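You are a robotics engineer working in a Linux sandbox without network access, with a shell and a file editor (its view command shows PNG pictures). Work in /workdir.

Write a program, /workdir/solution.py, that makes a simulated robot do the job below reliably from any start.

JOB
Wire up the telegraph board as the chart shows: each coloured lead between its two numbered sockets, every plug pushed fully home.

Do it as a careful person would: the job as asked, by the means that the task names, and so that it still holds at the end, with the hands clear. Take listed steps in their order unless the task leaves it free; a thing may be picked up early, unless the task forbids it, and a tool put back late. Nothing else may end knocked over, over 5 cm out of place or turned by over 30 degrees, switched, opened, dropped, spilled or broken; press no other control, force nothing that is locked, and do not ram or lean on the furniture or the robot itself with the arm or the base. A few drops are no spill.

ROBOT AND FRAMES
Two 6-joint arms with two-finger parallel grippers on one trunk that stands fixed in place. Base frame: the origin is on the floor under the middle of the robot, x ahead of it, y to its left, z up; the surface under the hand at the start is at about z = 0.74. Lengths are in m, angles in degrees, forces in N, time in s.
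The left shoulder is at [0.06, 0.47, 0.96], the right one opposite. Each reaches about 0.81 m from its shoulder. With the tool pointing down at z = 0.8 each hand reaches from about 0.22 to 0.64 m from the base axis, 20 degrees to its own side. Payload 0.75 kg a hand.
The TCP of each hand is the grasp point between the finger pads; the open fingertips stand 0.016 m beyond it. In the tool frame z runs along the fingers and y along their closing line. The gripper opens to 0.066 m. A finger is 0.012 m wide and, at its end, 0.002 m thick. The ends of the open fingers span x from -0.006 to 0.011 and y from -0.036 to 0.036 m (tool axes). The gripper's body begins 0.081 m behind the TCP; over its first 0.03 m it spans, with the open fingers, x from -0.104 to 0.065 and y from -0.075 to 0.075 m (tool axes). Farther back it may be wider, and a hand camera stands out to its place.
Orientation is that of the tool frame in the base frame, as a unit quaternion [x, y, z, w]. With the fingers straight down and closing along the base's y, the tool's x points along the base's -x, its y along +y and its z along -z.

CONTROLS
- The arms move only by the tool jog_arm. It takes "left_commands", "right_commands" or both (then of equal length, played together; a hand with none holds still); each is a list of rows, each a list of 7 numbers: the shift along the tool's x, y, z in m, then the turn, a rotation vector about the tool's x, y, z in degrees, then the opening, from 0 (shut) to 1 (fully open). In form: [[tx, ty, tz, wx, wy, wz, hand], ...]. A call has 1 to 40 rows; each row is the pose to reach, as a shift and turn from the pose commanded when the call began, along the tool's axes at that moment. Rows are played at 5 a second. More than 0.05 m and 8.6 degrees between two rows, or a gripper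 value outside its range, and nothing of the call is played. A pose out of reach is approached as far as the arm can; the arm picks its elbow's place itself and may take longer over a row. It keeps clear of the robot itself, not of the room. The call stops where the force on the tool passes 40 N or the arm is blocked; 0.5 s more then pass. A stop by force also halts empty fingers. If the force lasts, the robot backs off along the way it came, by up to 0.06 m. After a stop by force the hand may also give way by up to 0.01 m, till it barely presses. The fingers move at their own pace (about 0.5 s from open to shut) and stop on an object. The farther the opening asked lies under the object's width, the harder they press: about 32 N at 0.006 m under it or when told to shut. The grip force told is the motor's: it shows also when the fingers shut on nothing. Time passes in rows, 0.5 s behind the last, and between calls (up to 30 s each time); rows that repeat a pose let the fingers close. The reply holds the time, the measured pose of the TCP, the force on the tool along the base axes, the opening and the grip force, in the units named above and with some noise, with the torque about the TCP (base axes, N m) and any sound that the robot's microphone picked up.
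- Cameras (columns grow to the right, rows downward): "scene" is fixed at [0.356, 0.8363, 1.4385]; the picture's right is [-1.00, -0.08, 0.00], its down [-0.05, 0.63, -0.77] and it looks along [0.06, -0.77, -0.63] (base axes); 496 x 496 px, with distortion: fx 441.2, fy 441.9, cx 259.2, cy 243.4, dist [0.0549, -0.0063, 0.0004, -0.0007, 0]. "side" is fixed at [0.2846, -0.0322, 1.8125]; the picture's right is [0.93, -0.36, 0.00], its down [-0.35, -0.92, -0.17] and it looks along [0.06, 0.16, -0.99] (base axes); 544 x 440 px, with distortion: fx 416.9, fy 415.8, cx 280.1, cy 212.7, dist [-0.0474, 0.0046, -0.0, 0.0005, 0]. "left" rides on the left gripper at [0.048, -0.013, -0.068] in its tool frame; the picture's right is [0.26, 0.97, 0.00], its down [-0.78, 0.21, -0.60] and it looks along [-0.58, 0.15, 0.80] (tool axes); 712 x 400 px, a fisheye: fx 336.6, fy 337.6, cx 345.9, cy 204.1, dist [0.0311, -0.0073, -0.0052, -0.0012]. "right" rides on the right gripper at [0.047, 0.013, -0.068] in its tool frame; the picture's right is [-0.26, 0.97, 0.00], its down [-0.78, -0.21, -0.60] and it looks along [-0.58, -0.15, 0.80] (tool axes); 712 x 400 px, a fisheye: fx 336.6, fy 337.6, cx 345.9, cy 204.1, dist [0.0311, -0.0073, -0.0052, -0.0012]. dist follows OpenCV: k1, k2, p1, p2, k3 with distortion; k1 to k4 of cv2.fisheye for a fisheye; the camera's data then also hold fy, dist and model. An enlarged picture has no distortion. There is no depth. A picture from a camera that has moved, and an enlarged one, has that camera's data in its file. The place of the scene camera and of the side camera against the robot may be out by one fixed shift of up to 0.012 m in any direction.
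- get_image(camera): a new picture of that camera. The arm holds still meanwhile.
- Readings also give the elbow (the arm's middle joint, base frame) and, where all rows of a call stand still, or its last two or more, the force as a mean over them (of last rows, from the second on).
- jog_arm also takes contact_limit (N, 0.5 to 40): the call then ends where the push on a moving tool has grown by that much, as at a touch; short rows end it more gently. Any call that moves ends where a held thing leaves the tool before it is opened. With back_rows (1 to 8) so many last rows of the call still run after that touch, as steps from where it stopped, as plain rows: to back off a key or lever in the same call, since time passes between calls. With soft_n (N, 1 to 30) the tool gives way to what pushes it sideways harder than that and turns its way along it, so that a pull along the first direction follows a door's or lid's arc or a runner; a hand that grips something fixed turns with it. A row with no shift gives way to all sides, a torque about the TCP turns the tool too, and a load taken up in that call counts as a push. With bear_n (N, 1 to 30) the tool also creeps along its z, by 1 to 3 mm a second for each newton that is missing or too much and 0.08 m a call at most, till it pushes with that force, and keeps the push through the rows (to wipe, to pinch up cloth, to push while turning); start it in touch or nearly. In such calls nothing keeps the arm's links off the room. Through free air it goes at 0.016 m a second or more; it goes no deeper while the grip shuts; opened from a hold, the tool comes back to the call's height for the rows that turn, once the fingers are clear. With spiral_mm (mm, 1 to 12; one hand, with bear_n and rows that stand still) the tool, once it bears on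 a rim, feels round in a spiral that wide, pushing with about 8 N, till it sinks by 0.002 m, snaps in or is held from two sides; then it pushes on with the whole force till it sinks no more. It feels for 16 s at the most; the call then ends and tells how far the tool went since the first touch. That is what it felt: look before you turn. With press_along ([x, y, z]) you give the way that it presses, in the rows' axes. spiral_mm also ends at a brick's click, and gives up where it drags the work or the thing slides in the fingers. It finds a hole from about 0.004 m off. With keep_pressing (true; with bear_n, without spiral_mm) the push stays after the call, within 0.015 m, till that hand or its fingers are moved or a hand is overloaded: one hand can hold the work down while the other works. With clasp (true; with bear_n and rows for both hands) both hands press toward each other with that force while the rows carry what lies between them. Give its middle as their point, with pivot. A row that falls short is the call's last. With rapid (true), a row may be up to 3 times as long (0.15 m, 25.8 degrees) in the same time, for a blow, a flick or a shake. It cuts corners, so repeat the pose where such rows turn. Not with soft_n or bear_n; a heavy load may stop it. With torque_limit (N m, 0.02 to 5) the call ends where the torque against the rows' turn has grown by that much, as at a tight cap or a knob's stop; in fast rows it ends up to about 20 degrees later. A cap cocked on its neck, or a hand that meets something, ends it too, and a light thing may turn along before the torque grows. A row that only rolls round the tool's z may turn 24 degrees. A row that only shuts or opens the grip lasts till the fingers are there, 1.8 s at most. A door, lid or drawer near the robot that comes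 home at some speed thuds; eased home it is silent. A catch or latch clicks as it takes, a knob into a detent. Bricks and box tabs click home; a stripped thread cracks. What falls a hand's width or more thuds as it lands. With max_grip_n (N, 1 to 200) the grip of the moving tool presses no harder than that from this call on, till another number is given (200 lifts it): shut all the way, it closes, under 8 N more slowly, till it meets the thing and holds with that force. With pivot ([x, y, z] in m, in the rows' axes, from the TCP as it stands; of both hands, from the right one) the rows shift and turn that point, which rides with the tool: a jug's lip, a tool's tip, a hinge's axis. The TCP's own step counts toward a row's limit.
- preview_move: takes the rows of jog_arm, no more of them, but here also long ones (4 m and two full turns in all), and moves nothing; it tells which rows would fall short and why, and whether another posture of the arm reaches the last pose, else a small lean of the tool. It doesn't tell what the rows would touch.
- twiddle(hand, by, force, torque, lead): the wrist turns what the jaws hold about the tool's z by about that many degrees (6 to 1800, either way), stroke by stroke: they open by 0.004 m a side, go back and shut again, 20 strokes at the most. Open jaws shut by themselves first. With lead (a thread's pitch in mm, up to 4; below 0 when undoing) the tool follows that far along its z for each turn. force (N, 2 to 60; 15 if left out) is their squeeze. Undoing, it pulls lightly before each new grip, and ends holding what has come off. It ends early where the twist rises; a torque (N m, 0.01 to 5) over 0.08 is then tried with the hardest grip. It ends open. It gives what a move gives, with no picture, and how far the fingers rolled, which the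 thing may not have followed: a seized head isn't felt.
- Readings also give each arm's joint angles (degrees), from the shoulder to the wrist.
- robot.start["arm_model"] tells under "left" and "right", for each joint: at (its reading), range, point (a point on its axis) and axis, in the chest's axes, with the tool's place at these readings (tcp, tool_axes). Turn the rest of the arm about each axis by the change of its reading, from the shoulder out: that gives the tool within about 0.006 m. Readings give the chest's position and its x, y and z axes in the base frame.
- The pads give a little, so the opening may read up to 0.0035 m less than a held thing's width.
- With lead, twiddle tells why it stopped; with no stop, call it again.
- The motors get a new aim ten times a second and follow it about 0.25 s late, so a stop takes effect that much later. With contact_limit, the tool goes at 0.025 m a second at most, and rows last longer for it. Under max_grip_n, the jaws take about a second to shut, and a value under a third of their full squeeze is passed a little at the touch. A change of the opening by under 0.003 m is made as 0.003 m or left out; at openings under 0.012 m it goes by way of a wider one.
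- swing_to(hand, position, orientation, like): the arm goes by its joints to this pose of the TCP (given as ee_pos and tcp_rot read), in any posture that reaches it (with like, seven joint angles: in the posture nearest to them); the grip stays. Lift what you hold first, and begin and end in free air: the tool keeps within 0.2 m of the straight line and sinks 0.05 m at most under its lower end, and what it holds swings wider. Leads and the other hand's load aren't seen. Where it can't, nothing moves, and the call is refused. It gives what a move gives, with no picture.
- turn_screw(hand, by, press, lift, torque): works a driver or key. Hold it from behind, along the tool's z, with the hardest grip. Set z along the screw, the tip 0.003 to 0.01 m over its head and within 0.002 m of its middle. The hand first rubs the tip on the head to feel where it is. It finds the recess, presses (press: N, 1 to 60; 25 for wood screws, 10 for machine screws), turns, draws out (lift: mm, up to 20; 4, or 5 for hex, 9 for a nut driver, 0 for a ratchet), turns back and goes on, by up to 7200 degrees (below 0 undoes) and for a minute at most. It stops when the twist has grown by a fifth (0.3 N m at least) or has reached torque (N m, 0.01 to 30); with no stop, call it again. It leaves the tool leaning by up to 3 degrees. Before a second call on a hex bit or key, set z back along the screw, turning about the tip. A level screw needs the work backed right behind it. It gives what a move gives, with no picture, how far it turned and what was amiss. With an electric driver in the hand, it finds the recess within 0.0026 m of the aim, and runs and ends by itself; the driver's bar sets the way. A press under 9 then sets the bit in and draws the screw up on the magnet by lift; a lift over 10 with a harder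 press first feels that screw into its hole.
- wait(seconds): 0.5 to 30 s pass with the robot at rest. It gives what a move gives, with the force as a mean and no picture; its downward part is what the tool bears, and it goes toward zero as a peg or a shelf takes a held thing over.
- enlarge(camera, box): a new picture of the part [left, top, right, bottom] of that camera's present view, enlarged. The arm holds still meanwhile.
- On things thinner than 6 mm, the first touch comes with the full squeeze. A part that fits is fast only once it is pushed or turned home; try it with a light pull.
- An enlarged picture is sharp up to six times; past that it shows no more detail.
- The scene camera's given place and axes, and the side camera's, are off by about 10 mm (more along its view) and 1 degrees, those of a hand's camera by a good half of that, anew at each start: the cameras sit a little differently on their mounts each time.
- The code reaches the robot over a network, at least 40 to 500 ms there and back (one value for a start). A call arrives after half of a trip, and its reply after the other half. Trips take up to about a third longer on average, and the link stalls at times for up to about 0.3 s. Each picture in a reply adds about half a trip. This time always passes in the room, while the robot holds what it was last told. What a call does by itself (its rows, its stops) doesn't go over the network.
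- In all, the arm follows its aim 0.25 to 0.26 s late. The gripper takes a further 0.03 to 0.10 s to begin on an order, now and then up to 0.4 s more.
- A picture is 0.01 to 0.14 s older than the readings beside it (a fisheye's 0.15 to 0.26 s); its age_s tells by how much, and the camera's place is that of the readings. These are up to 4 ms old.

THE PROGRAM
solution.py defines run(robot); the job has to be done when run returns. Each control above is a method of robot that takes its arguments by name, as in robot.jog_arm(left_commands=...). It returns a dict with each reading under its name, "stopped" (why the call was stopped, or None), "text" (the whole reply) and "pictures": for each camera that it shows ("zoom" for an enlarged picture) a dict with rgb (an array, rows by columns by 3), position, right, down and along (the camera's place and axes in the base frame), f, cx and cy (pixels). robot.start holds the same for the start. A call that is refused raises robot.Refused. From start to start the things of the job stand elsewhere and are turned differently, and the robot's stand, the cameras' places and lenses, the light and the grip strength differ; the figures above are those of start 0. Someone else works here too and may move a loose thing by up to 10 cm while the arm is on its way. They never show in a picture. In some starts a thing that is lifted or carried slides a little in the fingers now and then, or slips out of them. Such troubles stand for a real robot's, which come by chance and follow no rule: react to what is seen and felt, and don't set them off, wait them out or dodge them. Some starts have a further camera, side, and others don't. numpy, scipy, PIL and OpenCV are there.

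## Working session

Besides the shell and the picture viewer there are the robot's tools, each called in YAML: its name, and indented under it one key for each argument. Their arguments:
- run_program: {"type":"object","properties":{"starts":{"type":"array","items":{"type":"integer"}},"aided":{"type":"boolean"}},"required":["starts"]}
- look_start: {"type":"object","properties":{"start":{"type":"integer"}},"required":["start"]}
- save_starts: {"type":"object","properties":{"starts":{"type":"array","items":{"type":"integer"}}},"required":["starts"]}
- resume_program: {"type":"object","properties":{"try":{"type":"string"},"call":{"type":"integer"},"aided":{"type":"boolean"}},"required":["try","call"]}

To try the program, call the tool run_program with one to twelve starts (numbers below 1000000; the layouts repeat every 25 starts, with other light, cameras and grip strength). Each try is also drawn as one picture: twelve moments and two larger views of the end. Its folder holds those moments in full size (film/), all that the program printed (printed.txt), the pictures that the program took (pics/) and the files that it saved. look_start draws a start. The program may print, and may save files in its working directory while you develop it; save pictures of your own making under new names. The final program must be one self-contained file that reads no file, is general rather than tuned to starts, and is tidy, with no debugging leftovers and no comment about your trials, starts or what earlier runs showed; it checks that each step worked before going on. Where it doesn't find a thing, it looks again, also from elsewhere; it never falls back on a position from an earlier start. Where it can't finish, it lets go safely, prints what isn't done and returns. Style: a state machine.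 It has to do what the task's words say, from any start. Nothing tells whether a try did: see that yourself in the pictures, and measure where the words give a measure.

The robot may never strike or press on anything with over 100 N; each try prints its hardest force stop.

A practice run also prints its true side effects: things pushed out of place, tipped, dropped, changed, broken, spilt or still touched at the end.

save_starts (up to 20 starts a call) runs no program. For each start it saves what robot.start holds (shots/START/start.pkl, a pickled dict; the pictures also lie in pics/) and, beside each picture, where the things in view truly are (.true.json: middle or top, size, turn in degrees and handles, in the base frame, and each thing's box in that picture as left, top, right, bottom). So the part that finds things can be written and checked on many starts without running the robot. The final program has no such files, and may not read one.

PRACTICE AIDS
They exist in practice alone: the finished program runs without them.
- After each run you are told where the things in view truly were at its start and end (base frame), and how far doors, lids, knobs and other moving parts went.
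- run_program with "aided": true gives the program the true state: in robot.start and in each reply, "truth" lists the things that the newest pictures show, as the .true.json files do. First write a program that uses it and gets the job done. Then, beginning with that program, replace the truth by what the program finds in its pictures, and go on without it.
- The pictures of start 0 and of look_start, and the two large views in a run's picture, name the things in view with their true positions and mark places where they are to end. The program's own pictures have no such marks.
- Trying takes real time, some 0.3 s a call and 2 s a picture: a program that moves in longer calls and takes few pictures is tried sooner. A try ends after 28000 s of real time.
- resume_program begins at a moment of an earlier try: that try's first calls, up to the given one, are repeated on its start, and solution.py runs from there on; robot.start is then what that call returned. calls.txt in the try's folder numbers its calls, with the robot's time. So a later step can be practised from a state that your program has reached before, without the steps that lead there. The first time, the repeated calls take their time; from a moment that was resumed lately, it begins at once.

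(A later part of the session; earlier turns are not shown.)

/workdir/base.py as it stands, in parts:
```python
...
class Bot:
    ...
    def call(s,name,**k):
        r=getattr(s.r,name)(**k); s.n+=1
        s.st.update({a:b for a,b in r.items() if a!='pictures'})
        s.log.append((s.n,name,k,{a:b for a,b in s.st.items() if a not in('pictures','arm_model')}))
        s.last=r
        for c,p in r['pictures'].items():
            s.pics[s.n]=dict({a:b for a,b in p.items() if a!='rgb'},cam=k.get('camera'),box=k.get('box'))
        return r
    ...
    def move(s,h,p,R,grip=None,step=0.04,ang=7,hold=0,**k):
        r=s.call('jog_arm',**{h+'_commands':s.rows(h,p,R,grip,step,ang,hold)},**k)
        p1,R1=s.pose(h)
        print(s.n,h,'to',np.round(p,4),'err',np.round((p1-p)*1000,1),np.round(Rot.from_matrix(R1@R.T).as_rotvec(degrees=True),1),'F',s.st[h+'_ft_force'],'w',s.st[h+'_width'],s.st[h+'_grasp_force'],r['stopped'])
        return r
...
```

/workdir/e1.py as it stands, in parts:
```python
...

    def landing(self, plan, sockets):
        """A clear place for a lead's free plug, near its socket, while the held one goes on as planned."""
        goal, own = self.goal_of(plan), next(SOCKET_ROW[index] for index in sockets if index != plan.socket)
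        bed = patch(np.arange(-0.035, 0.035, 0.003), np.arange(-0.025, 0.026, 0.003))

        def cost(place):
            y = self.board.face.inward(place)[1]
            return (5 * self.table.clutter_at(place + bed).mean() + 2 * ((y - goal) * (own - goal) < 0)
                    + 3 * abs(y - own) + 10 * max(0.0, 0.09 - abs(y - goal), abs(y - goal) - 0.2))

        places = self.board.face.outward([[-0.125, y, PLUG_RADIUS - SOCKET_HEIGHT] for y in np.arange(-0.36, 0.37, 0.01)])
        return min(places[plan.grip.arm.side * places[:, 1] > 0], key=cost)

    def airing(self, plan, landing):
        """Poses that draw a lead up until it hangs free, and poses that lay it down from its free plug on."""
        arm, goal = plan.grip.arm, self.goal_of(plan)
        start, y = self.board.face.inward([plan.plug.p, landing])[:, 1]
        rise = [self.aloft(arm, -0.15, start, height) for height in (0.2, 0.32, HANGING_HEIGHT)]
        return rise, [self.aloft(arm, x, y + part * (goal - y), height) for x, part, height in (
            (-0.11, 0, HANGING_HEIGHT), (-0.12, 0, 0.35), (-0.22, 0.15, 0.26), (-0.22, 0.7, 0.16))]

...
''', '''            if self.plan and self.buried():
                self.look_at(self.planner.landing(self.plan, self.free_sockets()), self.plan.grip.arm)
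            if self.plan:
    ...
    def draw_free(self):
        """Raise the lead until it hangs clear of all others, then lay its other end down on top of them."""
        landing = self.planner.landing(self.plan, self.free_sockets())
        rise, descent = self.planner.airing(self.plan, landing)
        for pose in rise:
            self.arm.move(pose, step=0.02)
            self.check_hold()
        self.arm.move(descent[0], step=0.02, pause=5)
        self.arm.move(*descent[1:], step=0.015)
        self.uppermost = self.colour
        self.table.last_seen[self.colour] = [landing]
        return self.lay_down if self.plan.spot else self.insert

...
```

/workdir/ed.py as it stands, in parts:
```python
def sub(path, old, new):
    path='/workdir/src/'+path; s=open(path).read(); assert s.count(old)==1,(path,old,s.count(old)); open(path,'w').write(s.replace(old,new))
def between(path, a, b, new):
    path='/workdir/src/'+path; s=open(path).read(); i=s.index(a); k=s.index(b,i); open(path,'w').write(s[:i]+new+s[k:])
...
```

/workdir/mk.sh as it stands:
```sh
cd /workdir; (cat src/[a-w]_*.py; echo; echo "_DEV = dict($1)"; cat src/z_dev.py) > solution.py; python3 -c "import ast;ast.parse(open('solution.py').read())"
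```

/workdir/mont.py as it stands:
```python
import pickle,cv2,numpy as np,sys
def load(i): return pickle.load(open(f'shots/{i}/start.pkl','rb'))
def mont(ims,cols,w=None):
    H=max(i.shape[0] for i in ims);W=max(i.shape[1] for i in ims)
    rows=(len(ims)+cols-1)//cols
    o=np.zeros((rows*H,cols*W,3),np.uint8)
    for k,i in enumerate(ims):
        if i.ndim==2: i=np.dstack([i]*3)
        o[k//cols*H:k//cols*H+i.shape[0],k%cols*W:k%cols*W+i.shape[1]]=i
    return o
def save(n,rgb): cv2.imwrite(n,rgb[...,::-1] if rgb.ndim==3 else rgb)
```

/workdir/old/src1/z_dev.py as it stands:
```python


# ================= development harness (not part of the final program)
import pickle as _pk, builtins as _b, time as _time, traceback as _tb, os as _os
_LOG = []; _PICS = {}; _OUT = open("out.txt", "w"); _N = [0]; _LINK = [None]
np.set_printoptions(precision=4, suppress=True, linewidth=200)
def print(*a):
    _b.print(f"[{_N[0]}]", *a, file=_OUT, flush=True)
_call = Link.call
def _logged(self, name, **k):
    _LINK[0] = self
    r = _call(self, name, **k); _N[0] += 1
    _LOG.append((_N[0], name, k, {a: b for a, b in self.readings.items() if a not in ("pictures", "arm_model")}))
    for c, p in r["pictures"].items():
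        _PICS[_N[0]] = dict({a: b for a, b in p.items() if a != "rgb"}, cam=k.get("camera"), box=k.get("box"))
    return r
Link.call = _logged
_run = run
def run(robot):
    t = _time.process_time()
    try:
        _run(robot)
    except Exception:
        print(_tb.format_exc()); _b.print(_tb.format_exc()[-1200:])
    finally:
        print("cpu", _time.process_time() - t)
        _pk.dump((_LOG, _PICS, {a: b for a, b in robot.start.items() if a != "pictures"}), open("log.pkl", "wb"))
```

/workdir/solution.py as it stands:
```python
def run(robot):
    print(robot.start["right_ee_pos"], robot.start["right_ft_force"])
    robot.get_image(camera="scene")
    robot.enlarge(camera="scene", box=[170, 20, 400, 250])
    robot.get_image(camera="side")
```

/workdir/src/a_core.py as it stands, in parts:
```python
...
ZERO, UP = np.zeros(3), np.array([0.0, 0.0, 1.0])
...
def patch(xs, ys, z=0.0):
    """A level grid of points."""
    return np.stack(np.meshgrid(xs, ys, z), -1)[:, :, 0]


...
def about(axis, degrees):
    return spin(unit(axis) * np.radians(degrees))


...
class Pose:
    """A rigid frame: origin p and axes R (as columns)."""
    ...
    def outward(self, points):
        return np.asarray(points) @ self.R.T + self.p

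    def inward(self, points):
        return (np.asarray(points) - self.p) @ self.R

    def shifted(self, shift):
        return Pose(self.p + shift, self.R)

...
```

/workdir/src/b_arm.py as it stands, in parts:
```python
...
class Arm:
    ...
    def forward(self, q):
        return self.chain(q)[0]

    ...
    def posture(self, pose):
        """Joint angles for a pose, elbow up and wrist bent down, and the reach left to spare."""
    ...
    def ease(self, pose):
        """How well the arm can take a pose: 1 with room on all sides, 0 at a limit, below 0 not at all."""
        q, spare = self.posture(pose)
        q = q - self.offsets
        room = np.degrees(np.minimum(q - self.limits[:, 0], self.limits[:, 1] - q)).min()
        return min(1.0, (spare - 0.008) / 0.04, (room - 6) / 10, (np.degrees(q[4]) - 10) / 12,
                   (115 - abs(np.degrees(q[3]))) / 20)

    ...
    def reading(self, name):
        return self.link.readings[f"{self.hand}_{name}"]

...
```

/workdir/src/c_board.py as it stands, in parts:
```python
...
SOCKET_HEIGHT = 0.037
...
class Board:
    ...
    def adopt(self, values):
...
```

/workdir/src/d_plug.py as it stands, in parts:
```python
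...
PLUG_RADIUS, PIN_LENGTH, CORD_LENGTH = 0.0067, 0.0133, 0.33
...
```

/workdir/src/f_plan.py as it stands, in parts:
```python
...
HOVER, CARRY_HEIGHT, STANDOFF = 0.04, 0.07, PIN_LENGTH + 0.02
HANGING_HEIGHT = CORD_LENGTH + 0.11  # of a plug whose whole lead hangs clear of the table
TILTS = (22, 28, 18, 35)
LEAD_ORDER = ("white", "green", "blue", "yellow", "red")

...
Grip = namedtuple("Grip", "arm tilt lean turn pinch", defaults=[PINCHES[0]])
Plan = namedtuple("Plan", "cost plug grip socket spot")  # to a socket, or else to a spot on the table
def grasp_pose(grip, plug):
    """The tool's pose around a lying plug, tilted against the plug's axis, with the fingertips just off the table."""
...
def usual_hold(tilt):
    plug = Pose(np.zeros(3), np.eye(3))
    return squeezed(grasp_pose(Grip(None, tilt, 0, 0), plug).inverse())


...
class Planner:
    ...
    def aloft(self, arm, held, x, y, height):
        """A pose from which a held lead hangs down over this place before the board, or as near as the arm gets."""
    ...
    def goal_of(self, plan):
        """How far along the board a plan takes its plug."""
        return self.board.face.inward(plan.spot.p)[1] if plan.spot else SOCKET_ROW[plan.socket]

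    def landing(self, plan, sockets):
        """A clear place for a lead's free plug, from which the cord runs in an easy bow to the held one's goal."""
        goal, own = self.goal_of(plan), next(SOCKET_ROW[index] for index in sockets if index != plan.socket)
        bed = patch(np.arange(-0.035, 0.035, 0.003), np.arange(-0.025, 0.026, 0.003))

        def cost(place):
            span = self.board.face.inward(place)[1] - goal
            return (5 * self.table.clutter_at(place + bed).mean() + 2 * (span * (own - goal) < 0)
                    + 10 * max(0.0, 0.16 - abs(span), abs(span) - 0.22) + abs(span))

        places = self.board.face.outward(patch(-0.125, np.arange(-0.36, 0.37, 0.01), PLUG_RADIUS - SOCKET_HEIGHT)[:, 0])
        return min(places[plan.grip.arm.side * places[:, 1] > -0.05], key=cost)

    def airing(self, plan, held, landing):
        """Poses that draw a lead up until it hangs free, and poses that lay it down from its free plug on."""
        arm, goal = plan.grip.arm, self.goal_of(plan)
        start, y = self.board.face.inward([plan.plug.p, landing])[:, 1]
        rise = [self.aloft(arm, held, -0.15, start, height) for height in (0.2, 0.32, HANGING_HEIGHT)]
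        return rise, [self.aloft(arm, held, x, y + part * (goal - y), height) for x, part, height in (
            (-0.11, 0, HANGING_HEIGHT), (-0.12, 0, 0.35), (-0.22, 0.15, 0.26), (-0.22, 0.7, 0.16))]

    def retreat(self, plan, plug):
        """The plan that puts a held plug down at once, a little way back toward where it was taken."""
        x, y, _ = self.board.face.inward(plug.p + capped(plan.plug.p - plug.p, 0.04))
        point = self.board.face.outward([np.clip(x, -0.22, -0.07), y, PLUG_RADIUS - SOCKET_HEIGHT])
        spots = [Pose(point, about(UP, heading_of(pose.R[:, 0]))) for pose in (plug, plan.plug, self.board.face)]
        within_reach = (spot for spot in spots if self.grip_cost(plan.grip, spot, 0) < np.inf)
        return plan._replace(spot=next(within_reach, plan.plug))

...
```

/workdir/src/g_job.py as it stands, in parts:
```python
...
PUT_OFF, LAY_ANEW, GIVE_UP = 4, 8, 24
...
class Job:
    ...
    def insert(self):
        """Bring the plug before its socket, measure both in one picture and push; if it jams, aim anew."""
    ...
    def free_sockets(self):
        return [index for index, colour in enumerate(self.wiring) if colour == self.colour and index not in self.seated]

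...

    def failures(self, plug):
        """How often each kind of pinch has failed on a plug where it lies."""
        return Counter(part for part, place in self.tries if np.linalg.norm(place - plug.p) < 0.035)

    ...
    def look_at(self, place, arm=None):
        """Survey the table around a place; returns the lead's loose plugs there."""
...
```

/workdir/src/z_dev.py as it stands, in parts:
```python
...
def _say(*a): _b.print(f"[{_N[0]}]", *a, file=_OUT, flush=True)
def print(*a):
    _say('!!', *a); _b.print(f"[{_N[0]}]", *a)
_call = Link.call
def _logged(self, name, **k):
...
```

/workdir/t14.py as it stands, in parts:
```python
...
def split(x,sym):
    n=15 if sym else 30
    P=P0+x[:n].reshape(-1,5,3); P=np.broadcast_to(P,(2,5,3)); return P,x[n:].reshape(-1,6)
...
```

resume_program:
  try: "038_start20000"
  call: 279

```text
start 20000: the program ran to its end; ended at 461 s after 3 calls; force stops 0; side effects: wire blue lead b is still touched; picture: runs/039_start20000/film.png
truly, at the start (base frame, m): red lead middle [0.334, 0.211, 0.743]; red plug middle [0.415, 0.289, 0.746], turned -61.0 degrees; red plug middle [0.443, 0.241, 0.747], turned -62.0 degrees; blue lead middle [0.285, -0.162, 0.742]; blue plug middle [0.397, -0.15, 0.746], turned -98.0 degrees; blue plug middle [0.39, -0.205, 0.746], turned -98.0 degrees; green lead middle [0.367, 0.169, 0.744]; green plug middle [0.479, 0.151, 0.746], turned -114.0 degrees; green plug middle [0.456, 0.1, 0.746], turned -113.0 degrees; yellow lead middle [0.24, 0.386, 0.734]; yellow plug middle [0.352, 0.402, 0.747], turned -97.0 degrees; yellow plug middle [0.345, 0.347, 0.747], turned -96.0 degrees; white lead middle [0.352, -0.05, 0.743]; white plug middle [0.463, -0.032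, 0.746], turned -95.0 degrees; white plug middle [0.458, -0.088, 0.746], turned -95.0 degrees
truly, at the end (base frame, m): red lead middle [0.367, 0.186, 0.744]; red plug middle [0.411, 0.294, 0.747], turned 162.0 degrees; red plug middle [0.427, 0.249, 0.747], turned 129.0 degrees; blue lead middle [0.397, -0.224, 0.996]; blue plug middle [0.38, -0.235, 0.79], turned 148.0 degrees; blue plug middle [0.417, -0.174, 1.191], turned -41.0 degrees; green lead middle [0.429, -0.148, 0.771]; green plug middle [0.532, -0.196, 0.776], turned 90.0 degrees; green plug middle [0.532, -0.061, 0.776], turned -90.0 degrees; yellow lead middle [0.241, 0.387, 0.734]; yellow plug middle [0.352, 0.402, 0.747], turned -97.0 degrees; yellow plug middle [0.346, 0.346, 0.747], turned -97.0 degrees; white lead middle [0.425, 0.331, 0.755]; white plug middle [0.532, 0.396, 0.776], turned -90.0 degrees; white plug middle [0.532, 0.261, 0.776], turned -90.0 degrees
[0.4061, -0.1888, 1.1891] [0.0, 1.5, -4.6]
```

resume_program:
  try: "038_start20000"
  call: 280

```text
start 20000: the program ran to its end; ended at 465 s after 3 calls; force stops 0; side effects: wire blue lead b is still touched; picture: runs/040_start20000/film.png
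truly, at the start (base frame, m): red lead middle [0.334, 0.211, 0.743]; red plug middle [0.415, 0.289, 0.746], turned -61.0 degrees; red plug middle [0.443, 0.241, 0.747], turned -62.0 degrees; blue lead middle [0.285, -0.162, 0.742]; blue plug middle [0.397, -0.15, 0.746], turned -98.0 degrees; blue plug middle [0.39, -0.205, 0.746], turned -98.0 degrees; green lead middle [0.367, 0.169, 0.744]; green plug middle [0.479, 0.151, 0.746], turned -114.0 degrees; green plug middle [0.456, 0.1, 0.746], turned -113.0 degrees; yellow lead middle [0.24, 0.386, 0.734]; yellow plug middle [0.352, 0.402, 0.747], turned -97.0 degrees; yellow plug middle [0.345, 0.347, 0.747], turned -96.0 degrees; white lead middle [0.352, -0.05, 0.743]; white plug middle [0.463, -0.032, 0.746], turned -95.0 degrees; white plug middle [0.458, -0.088, 0.746], turned -95.0 degrees
truly, at the end (base frame, m): red lead middle [0.367, 0.186, 0.744]; red plug middle [0.411, 0.294, 0.747], turned 162.0 degrees; red plug middle [0.427, 0.249, 0.747], turned 129.0 degrees; blue lead middle [0.445, -0.011, 0.998]; blue plug middle [0.433, -0.048, 0.794], turned 153.0 degrees; blue plug middle [0.46, 0.055, 1.189], turned -40.0 degrees; green lead middle [0.429, -0.145, 0.771]; green plug middle [0.532, -0.196, 0.776], turned 90.0 degrees; green plug middle [0.532, -0.061, 0.776], turned -90.0 degrees; yellow lead middle [0.241, 0.387, 0.734]; yellow plug middle [0.352, 0.402, 0.747], turned -97.0 degrees; yellow plug middle [0.346, 0.346, 0.747], turned -97.0 degrees; white lead middle [0.425, 0.331, 0.755]; white plug middle [0.532, 0.396, 0.776], turned -90.0 degrees; white plug middle [0.532, 0.261, 0.776], turned -90.0 degrees
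[0.4484, 0.0411, 1.1888] [-6.0, -9.3, -6.0]
```

resume_program:
  try: "038_start20000"
  call: 281

```text
start 20000: the program ran to its end; ended at 470 s after 3 calls; force stops 0; side effects: wire blue lead b is still touched; picture: runs/041_start20000/film.png
truly, at the start (base frame, m): red lead middle [0.334, 0.211, 0.743]; red plug middle [0.415, 0.289, 0.746], turned -61.0 degrees; red plug middle [0.443, 0.241, 0.747], turned -62.0 degrees; blue lead middle [0.285, -0.162, 0.742]; blue plug middle [0.397, -0.15, 0.746], turned -98.0 degrees; blue plug middle [0.39, -0.205, 0.746], turned -98.0 degrees; green lead middle [0.367, 0.169, 0.744]; green plug middle [0.479, 0.151, 0.746], turned -114.0 degrees; green plug middle [0.456, 0.1, 0.746], turned -113.0 degrees; yellow lead middle [0.24, 0.386, 0.734]; yellow plug middle [0.352, 0.402, 0.747], turned -97.0 degrees; yellow plug middle [0.345, 0.347, 0.747], turned -96.0 degrees; white lead middle [0.352, -0.05, 0.743]; white plug middle [0.463, -0.032, 0.746], turned -95.0 degrees; white plug middle [0.458, -0.088, 0.746], turned -95.0 degrees
truly, at the end (base frame, m): red lead middle [0.367, 0.186, 0.744]; red plug middle [0.411, 0.294, 0.747], turned 162.0 degrees; red plug middle [0.427, 0.249, 0.747], turned 129.0 degrees; blue lead middle [0.371, -0.088, 0.796]; blue plug middle [0.497, -0.083, 0.75], turned 75.0 degrees; blue plug middle [0.369, -0.059, 0.903], turned -54.0 degrees; green lead middle [0.431, -0.15, 0.767]; green plug middle [0.532, -0.196, 0.776], turned 90.0 degrees; green plug middle [0.532, -0.061, 0.776], turned -90.0 degrees; yellow lead middle [0.241, 0.387, 0.734]; yellow plug middle [0.352, 0.402, 0.747], turned -97.0 degrees; yellow plug middle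 [0.346, 0.346, 0.747], turned -97.0 degrees; white lead middle [0.425, 0.331, 0.755]; white plug middle [0.532, 0.396, 0.776], turned -90.0 degrees; white plug middle [0.532, 0.261, 0.776], turned -90.0 degrees
[0.3571, -0.0678, 0.9131] [4.2, 7.4, -1.8]
```

```bash
cd /workdir && cp old/final_036.py solution.py && python3 - <<'E'
import glob,cv2
from mont import *
ims=[]
for k in ('scene','zoom'):
  for r in ('039','040','041'):
    f=sorted(glob.glob(f'runs/{r}_start20000/pics/*_{k}.png'))[-1]; print(f)
    ims.append(cv2.resize(cv2.imread(f)[...,::-1],(560,560)))
save('v/s.png',mont(ims,3))
E
```

```text
runs/039_start20000/pics/319_scene.png
runs/040_start20000/pics/321_scene.png
runs/041_start20000/pics/322_scene.png
runs/039_start20000/pics/320_zoom.png
runs/040_start20000/pics/322_zoom.png
runs/041_start20000/pics/323_zoom.png
```

View /workdir/v/s.png

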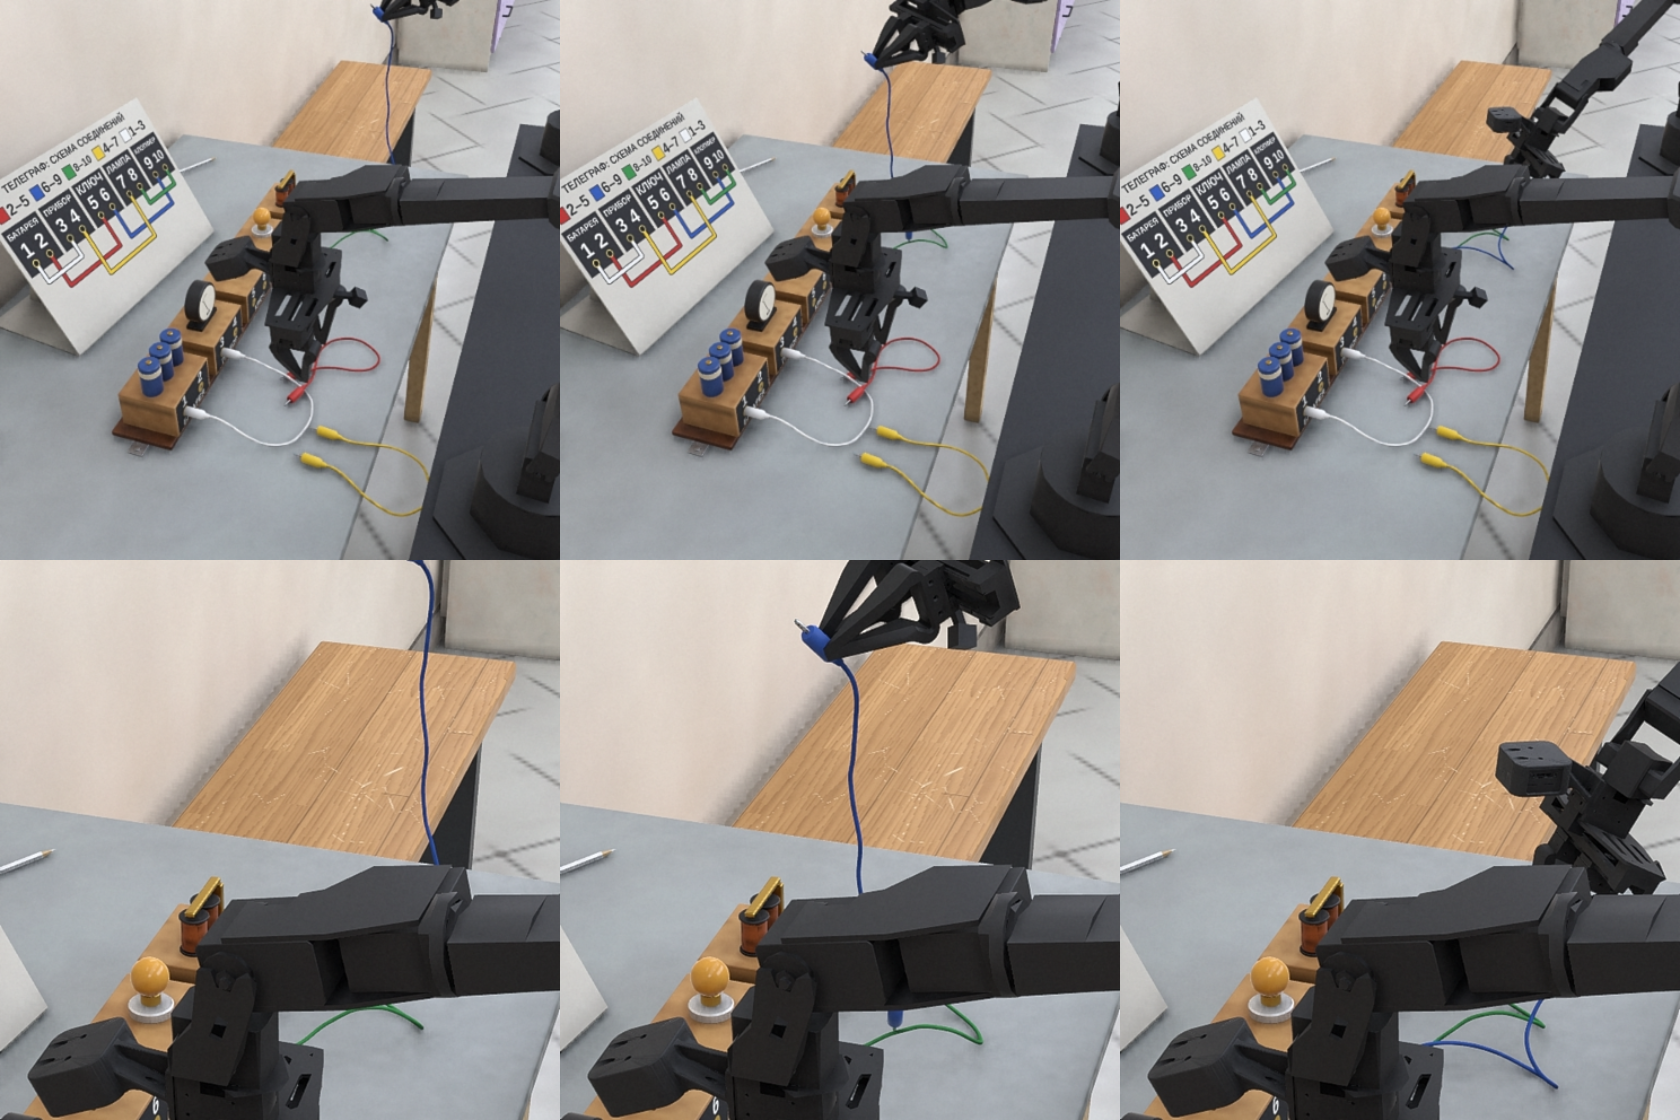

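```bash
cd /workdir && cat > t80.py <<'E'
import sys,glob,pickle
exec(''.join(open(f).read() for f in sorted(glob.glob('/workdir/src/[a-w]_*.py'))))
np.set_printoptions(precision=2,suppress=True,linewidth=220)
class Fake: pass
def job(name):
    d=pickle.load(open(f'/workdir/runs/{name}/log.pkl','rb')); r=Fake(); r.start=d['start']; j=Job(r)
    j.board.adopt(d['snap'][max(d['snap'])][1]['values']); return j,d
if __name__=='__main__':
  for name in ('037_start10020','037_start13014'):
    j,d=job(name); print(name,j.board.face.p,j.board.table)
    held=usual_hold(22)
    for arm in j.arms:
      for h in (0.44,0.48,0.51,0.54):
        out=[]
        for y in arm.side*np.array([0.42,0.3,0.2,0.1,0.0,-0.05,-0.1])-j.board.face.p[1]:
            p=j.planner.aloft(arm,held,-0.11,y,h)
            got=j.board.face.inward((p@held).outward(1.8*PLUG_TAIL))
            out.append(f'{1000*(got[0]+0.11):.0f},{1000*(got[1]-y):.0f}/e{arm.ease(p):.1f}')
        print(arm.hand,h,' '.join(out))
E
python3 t80.py; python3 - <<'E'
# how far the free plug was found from its planned landing in the logged runs
import sys; sys.path.insert(0,'/workdir')
import glob,pickle,numpy as np
rows=[]
for f in sorted(glob.glob('/workdir/runs/03[457]_*/log.pkl')):
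    d=pickle.load(open(f,'rb')); S=sorted(d['snap'].items())
    for k,(n,(name,s)) in enumerate(S[:-1]):
        if name=='draw_free':
            c=s['colour']; land=S[k+1][1][1]['last'][c]
            nxt=[t for m,(nm,t) in S[k+1:] if nm=='pick_up' and t['colour']==c]
            if len(land)==1 and nxt and S[k+1][1][0]=='insert':
                p,R=nxt[0]['plan'][1]; mid=p+R@[-0.015,0,0]
                rows.append((f.split('/')[-2],c,*np.round(1000*(mid-land[0])[:2]),round(np.degrees(np.arctan2(R[1,0],R[0,0])))))
for c in ('white','green','blue','yellow','red'):
    print(c,[tuple(int(v) for v in r[2:]) for r in rows if r[1]==c])
E
```

```text
037_start10020 [0.54 0.1  0.77] 0.7361475150372797
left 0.44 0,0/e1.0 0,0/e1.0 -0,-0/e1.0 -0,0/e1.0 0,0/e1.0 0,0/e0.8 -0,20/e0.2
left 0.48 0,0/e1.0 0,0/e1.0 -0,-0/e1.0 -0,0/e1.0 0,0/e1.0 0,0/e0.2 -0,50/e0.2
left 0.51 0,0/e1.0 0,0/e1.0 -0,-0/e1.0 -0,0/e1.0 0,0/e0.5 -0,30/e0.2 -0,80/e0.2
left 0.54 0,0/e1.0 0,0/e1.0 -0,-0/e1.0 -0,0/e1.0 -0,10/e0.2 -0,60/e0.2 -1,110/e0.2
right 0.44 0,0/e1.0 0,0/e1.0 0,0/e1.0 0,0/e1.0 0,0/e1.0 0,0/e0.7 0,-30/e0.4
right 0.48 0,0/e1.0 0,0/e1.0 0,0/e1.0 0,0/e1.0 0,0/e1.0 0,-10/e0.3 0,-60/e0.3
right 0.51 0,0/e1.0 0,0/e1.0 0,0/e1.0 0,0/e1.0 0,0/e0.5 0,-30/e0.2 0,-80/e0.2
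right 0.54 0,0/e1.0 0,0/e1.0 0,0/e1.0 0,0/e1.0 0,-20/e0.3 0,-70/e0.3 1,-120/e0.3
037_start13014 [0.49 0.15 0.77] 0.736484683749223
left 0.44 0,0/e1.0 0,-0/e1.0 0,-0/e1.0 0,0/e1.0 -0,0/e1.0 -0,0/e1.0 -0,0/e0.4
left 0.48 0,0/e1.0 0,-0/e1.0 0,-0/e1.0 0,0/e1.0 -0,0/e1.0 -0,0/e0.7 -0,30/e0.4
left 0.51 0,0/e1.0 0,-0/e1.0 0,-0/e1.0 0,0/e1.0 -0,0/e1.0 -0,0/e0.3 -0,50/e0.3
left 0.54 0,0/e1.0 0,-0/e1.0 0,-0/e1.0 0,0/e1.0 -0,0/e0.6 -0,30/e0.3 -0,80/e0.3
right 0.44 0,0/e1.0 -0,0/e1.0 -0,0/e1.0 -0,0/e0.9 -0,0/e1.0 0,0/e1.0 0,-0/e0.3
right 0.48 0,0/e1.0 -0,0/e1.0 -0,0/e1.0 -0,0/e1.0 -0,0/e1.0 0,0/e0.7 0,-30/e0.3
right 0.51 0,0/e1.0 -0,0/e1.0 -0,0/e1.0 -0,0/e1.0 -0,0/e1.0 0,0/e0.2 0,-50/e0.2
right 0.54 0,0/e1.0 -0,0/e1.0 -0,0/e1.0 -0,0/e1.0 -0,0/e0.5 0,-30/e0.2 0,-80/e0.2
white [(-15, 2, -38), (0, 18, -58), (-7, 11, -46), (-4, 13, -62), (-13, 0, -79), (-6, 11, -65), (-28, -6, 63), (-11, 13, -59), (2, 52, -27), (-3, 15, -51), (-11, 31, -66), (-2, 12, -59), (-11, 9, -43), (-11, -30, 57), (-4, 10, -55), (-5, -28, 48), (-6, 5, -55), (-2, 13, -58), (2, 48, -30), (-8, 5, -58), (-4, 18, -50), (-3, 33, -43), (-13, 15, -59), (0, 11, -56), (-7, 34, -59), (-13, 1, -38), (-4, 12, -62), (3, 49, -32)]
green [(-14, -15, 57), (10, -7, -20), (-14, -36, 59), (-2, -26, -57), (-2, -45, 56), (5, -4, -25), (-8, -26, 48), (-14, -37, 59), (-10, -23, 44), (1, -43, 55), (-6, -22, 55), (-10, -32, 57), (-8, -31, 50), (-6, -43, 59), (12, -5, -18), (14, 8, -12), (-4, -50, 49), (-9, -29, 50), (-15, -23, 49), (-1, -11, -26), (-7, -30, 51), (-8, 6, -49), (-4, -19, -62), (10, -30, 58), (2, -5, -27), (-9, -31, 57), (-3, -24, -55), (-10, -32, 58)]
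blue [(-14, -4, 47), (3, 1, 39), (-50, -90, 66), (4, 24, 75), (4, 24, 75), (0, -8, 44), (-2, -29, 39), (0, -19, 42), (-48, -91, 64), (0, -22, 49), (4, -6, 49), (-19, -205, 175), (3, -39, 44), (-1, -31, 45), (-5, -45, 45), (-1, -29, 41), (-21, 15, 58), (-2, -24, 45), (5, -11, 41), (-18, -70, 47), (-25, -10, -36), (1, -33, 46), (6, -143, 59), (72, -105, 4), (-4, -107, 5), (6, -6, 51), (1, -25, 39), (-51, -84, 66), (-19, -43, 56), (-22, -60, 47)]
yellow [(-1, 22, -40), (6, 28, -29), (-4, -9, 23), (-1, 27, -58), (-3, 25, -17), (-18, -18, 49), (-5, 19, -35), (-6, 16, -42), (3, 10, -31), (-6, 25, -43), (-3, 34, -40), (3, 24, -40), (4, 6, -36), (-5, 20, -38), (-5, 38, -48), (-17, -24, 50), (46, -24, -160), (-5, -38, 48), (0, 25, -41), (-9, -15, 51), (-1, 14, -38), (3, 27, -47), (-4, 26, -50), (-2, -30, 61), (-17, 49, -76), (60, -37, -90), (-8, 15, -43), (-2, 10, -34)]
red [(1, -33, 54), (-20, -17, 13), (-25, -17, 19), (-22, -25, 21), (-16, -28, 57), (12, -104, 8), (-4, -4, 53), (-30, -24, 22), (-18, 0, -51), (4, -1, 38), (-7, -16, -46), (-15, -33, 54), (-10, 24, -45), (-15, -35, 60), (-26, -5, -9), (-23, -25, 15), (-22, -25, 17), (-14, -37, 57), (-10, 34, -50), (-13, -29, 55), (-9, 35, -45), (6, -4, 61), (-30, -25, 20), (-6, 26, -50), (23, -74, -22), (-10, 1, 30), (-14, 42, -44), (-15, 2, -44), (5, 4, 81)]
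```

```bash
cd /workdir && cat ed.py && python3 - <<'E'
from mont import *
import os
ims=[]
for i in range(25):
    if os.path.exists(f'shots/{i}/start.pkl'):
        d=load(i); im=d['pictures']['scene']['rgb']; s=260/max(im.shape[:2]); ims.append(cv2.resize(im,None,fx=s,fy=s,interpolation=cv2.INTER_AREA))
print(len(ims)); save('v/s.png',mont(ims,7))
E
```

```text
def sub(path, old, new):
    path='/workdir/src/'+path; s=open(path).read(); assert s.count(old)==1,(path,old,s.count(old)); open(path,'w').write(s.replace(old,new))
def between(path, a, b, new):
    path='/workdir/src/'+path; s=open(path).read(); i=s.index(a); k=s.index(b,i); open(path,'w').write(s[:i]+new+s[k:])
A,B,C,D,F,G,Z='a_core.py b_arm.py c_board.py d_plug.py f_plan.py g_job.py z_dev.py'.split()
25
```

View /workdir/v/s.png

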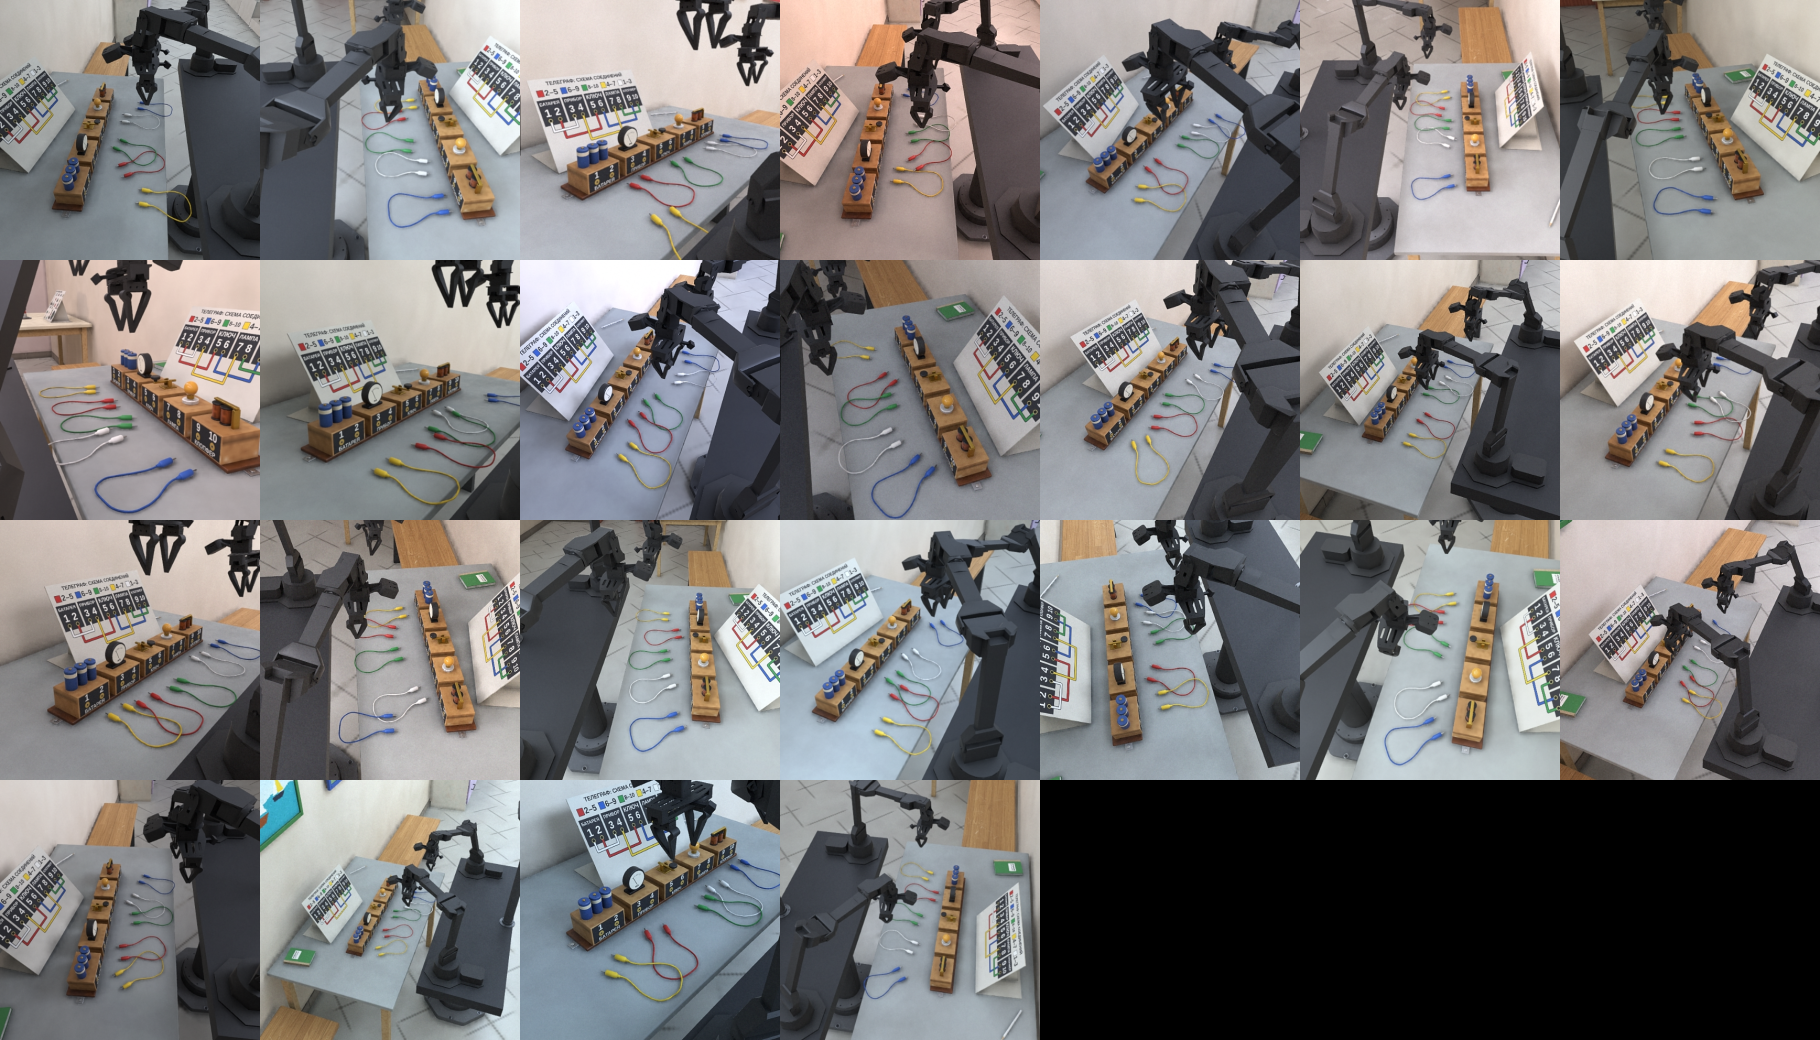

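```bash
cd /workdir && python3 - <<'E'
from ed import *
sub(F,'''HANGING_HEIGHT = CORD_LENGTH + 0.11  # of a plug whose whole lead hangs clear of the table
''','''HANGING_HEIGHT = CORD_LENGTH + 0.11  # of a plug whose whole lead hangs clear of the table
PASSING_HEIGHT = HANGING_HEIGHT + 0.07  # of one whose lead also clears cords that arch up
''')
sub(F,'''    def landing(self, plan, sockets):''','''    def landing(self, plan, sockets, distance):''')
sub(F,'''        places = self.board.face.outward(patch(-0.125, np.arange(-0.36, 0.37, 0.01), PLUG_RADIUS - SOCKET_HEIGHT)[:, 0])
''','''        row = patch(-distance, np.arange(-0.36, 0.37, 0.01), PLUG_RADIUS - SOCKET_HEIGHT)[:, 0]
        places = self.board.face.outward(row)
''')
between(F,'    def airing(self','    def retreat(self','''    def airing(self, plan, held, landing):
        """Poses that draw a lead up until it hangs free, that carry it over, and that lay it down, free plug first."""
        arm, goal = plan.grip.arm, self.goal_of(plan)
        (_, start, _), (x, y, _) = self.board.face.inward([(arm.pose @ held).p, landing])
        rise = [(-0.15, start, height) for height in (0.2, 0.32, HANGING_HEIGHT, PASSING_HEIGHT)]
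        passage = [(x + 0.015, y, height) for height in (PASSING_HEIGHT, HANGING_HEIGHT)]
        descent = [(x + 0.005, y, 0.35), (-0.22, y + 0.15 * (goal - y), 0.26), (-0.22, y + 0.7 * (goal - y), 0.16)]
        return [[self.aloft(arm, held, *place) for place in places] for places in (rise, passage, descent)]

''')
sub(G,'''                self.look_at(self.planner.landing(self.plan, self.free_sockets()), self.plan.grip.arm)''','''                self.look_at(self.landing(), self.plan.grip.arm)''')
sub(G,'''        landing = self.planner.landing(self.plan, self.free_sockets())
        rise, descent = self.planner.airing(self.plan, self.held, landing)
''','''        landing = self.landing()
        rise, passage, descent = self.planner.airing(self.plan, self.held, landing)
''')
sub(G,'''        self.arm.move(descent[0], step=0.02, pause=5)
        self.arm.move(*descent[1:], step=0.015)
''','''        self.arm.move(*passage, step=0.02, pause=5)
        self.arm.move(*descent, step=0.015)
''')
sub(G,'''    def failures(self, plug):''','''    def landing(self):
        """Where the lead's free plug is to come down: farther from the board each time that the lead is laid anew."""
        distance = 0.125 + 0.02 * (self.setbacks[self.colour] // LAY_ANEW)
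        return self.planner.landing(self.plan, self.free_sockets(), distance)

    def failures(self, plug):''')
sub(Z,'''    _say('!!', *a); _b.print(f"[{_N[0]}]", *a)
''','''    _say('!!', *a); _b.print(f"[{_N[0]}]", *(str(x)[:110] for x in a))
    if 'was stopped' in str(a[0]):
        j = _J[0]; _say('   force', j.arm.reading('ft_force'), 'torque', j.arm.reading('ft_torque'), 'q', j.arm.reading('joint angles'))
        for c in (j.arm.hand, 'scene', 'side'):
            if c in j.link.robot.start['pictures']: j.link.call('get_image', camera=c)
''')
E
cat > t81.py <<'E'
from t80 import *
from mont import load
_,d=job('037_start10020')
worst=[]
for name in ('037_start10020','037_start13014','035_start104','035_start106'):
    try: j,d=job(name)
    except FileNotFoundError: continue
    for arm in j.arms:
        def play(cmds,pause=0,arm=arm):
            qs=np.array([arm.q]+cmds); stats.append((np.degrees(np.abs(np.diff(qs,axis=0)).max()),min(arm.ease(arm.forward(q+arm.offsets)) for q in qs[1:]))); arm.q=cmds[-1]
        arm.play=play; stats=[]
        for tilt in (18,35):
          held=usual_hold(tilt)
          for y0 in arm.side*np.array([0.45,0.25,0.1,0,-0.1]):
            for y1 in arm.side*np.array([0.42,0.2,0.05,-0.05]):
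              for dist in (0.125,0.165):
                plug=Pose([0.42,y0,0.743],about(UP,-30*arm.side)); g=Grip(arm,tilt,0,0); tool=grasp_pose(g,plug).shifted(0.06*UP)
                if arm.ease(tool)<0.1: continue
                arm.q=arm.posture(tool)[0]-arm.offsets
                plan=Plan(0,plug,g,3 if arm.side>0 else 8,None)
                for part in j.planner.airing(plan,held,np.array([j.board.face.p[0]-dist,y1,0.743])): arm.move(*part,step=0.02)
        s=np.array(stats); print(name,arm.hand,len(s),'largest joint step',s[:,0].max().round(1),'least ease',s[:,1].min().round(2))
E
python3 t81.py; cat > land.py <<'E'
import sys,glob,pickle,numpy as np
rows=[]
for f in sorted(glob.glob(f'/workdir/runs/{sys.argv[1]}_*/log.pkl')):
    d=pickle.load(open(f,'rb')); S=sorted(d['snap'].items())
    for k,(n,(name,s)) in enumerate(S[:-1]):
        if name=='draw_free':
            c=s['colour']; land=S[k+1][1][1]['last'][c]
            nxt=[t for m,(nm,t) in S[k+1:] if nm=='pick_up' and t['colour']==c]
            if len(land)==1 and nxt and S[k+1][1][0]=='insert':
                p,R=nxt[0]['plan'][1]; mid=p+R@[-0.015,0,0]
                rows.append((f.split('/')[-2],c,*np.round(1000*(mid-land[0])[:2]),round(np.degrees(np.arctan2(R[1,0],R[0,0])))))
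for c in ('white','green','blue','yellow','red'):
    R=[r for r in rows if r[1]==c]; D=[np.hypot(*r[2:4]) for r in R]
    print(c,len(R),'median',np.median(D).round(),'far:',[(r[0][9:],*map(int,r[2:])) for r,x in zip(R,D) if x>=60 or abs(r[4])>90])
E
sh mk.sh "most=1400"
```

```text
037_start10020 left 192 largest joint step 10.9 least ease 0.19
037_start10020 right 192 largest joint step 10.8 least ease 0.2
037_start13014 left 192 largest joint step 9.6 least ease 0.26
037_start13014 right 192 largest joint step 10.1 least ease 0.24
035_start106 left 192 largest joint step 11.2 least ease 0.19
035_start106 right 192 largest joint step 10.9 least ease 0.2
```

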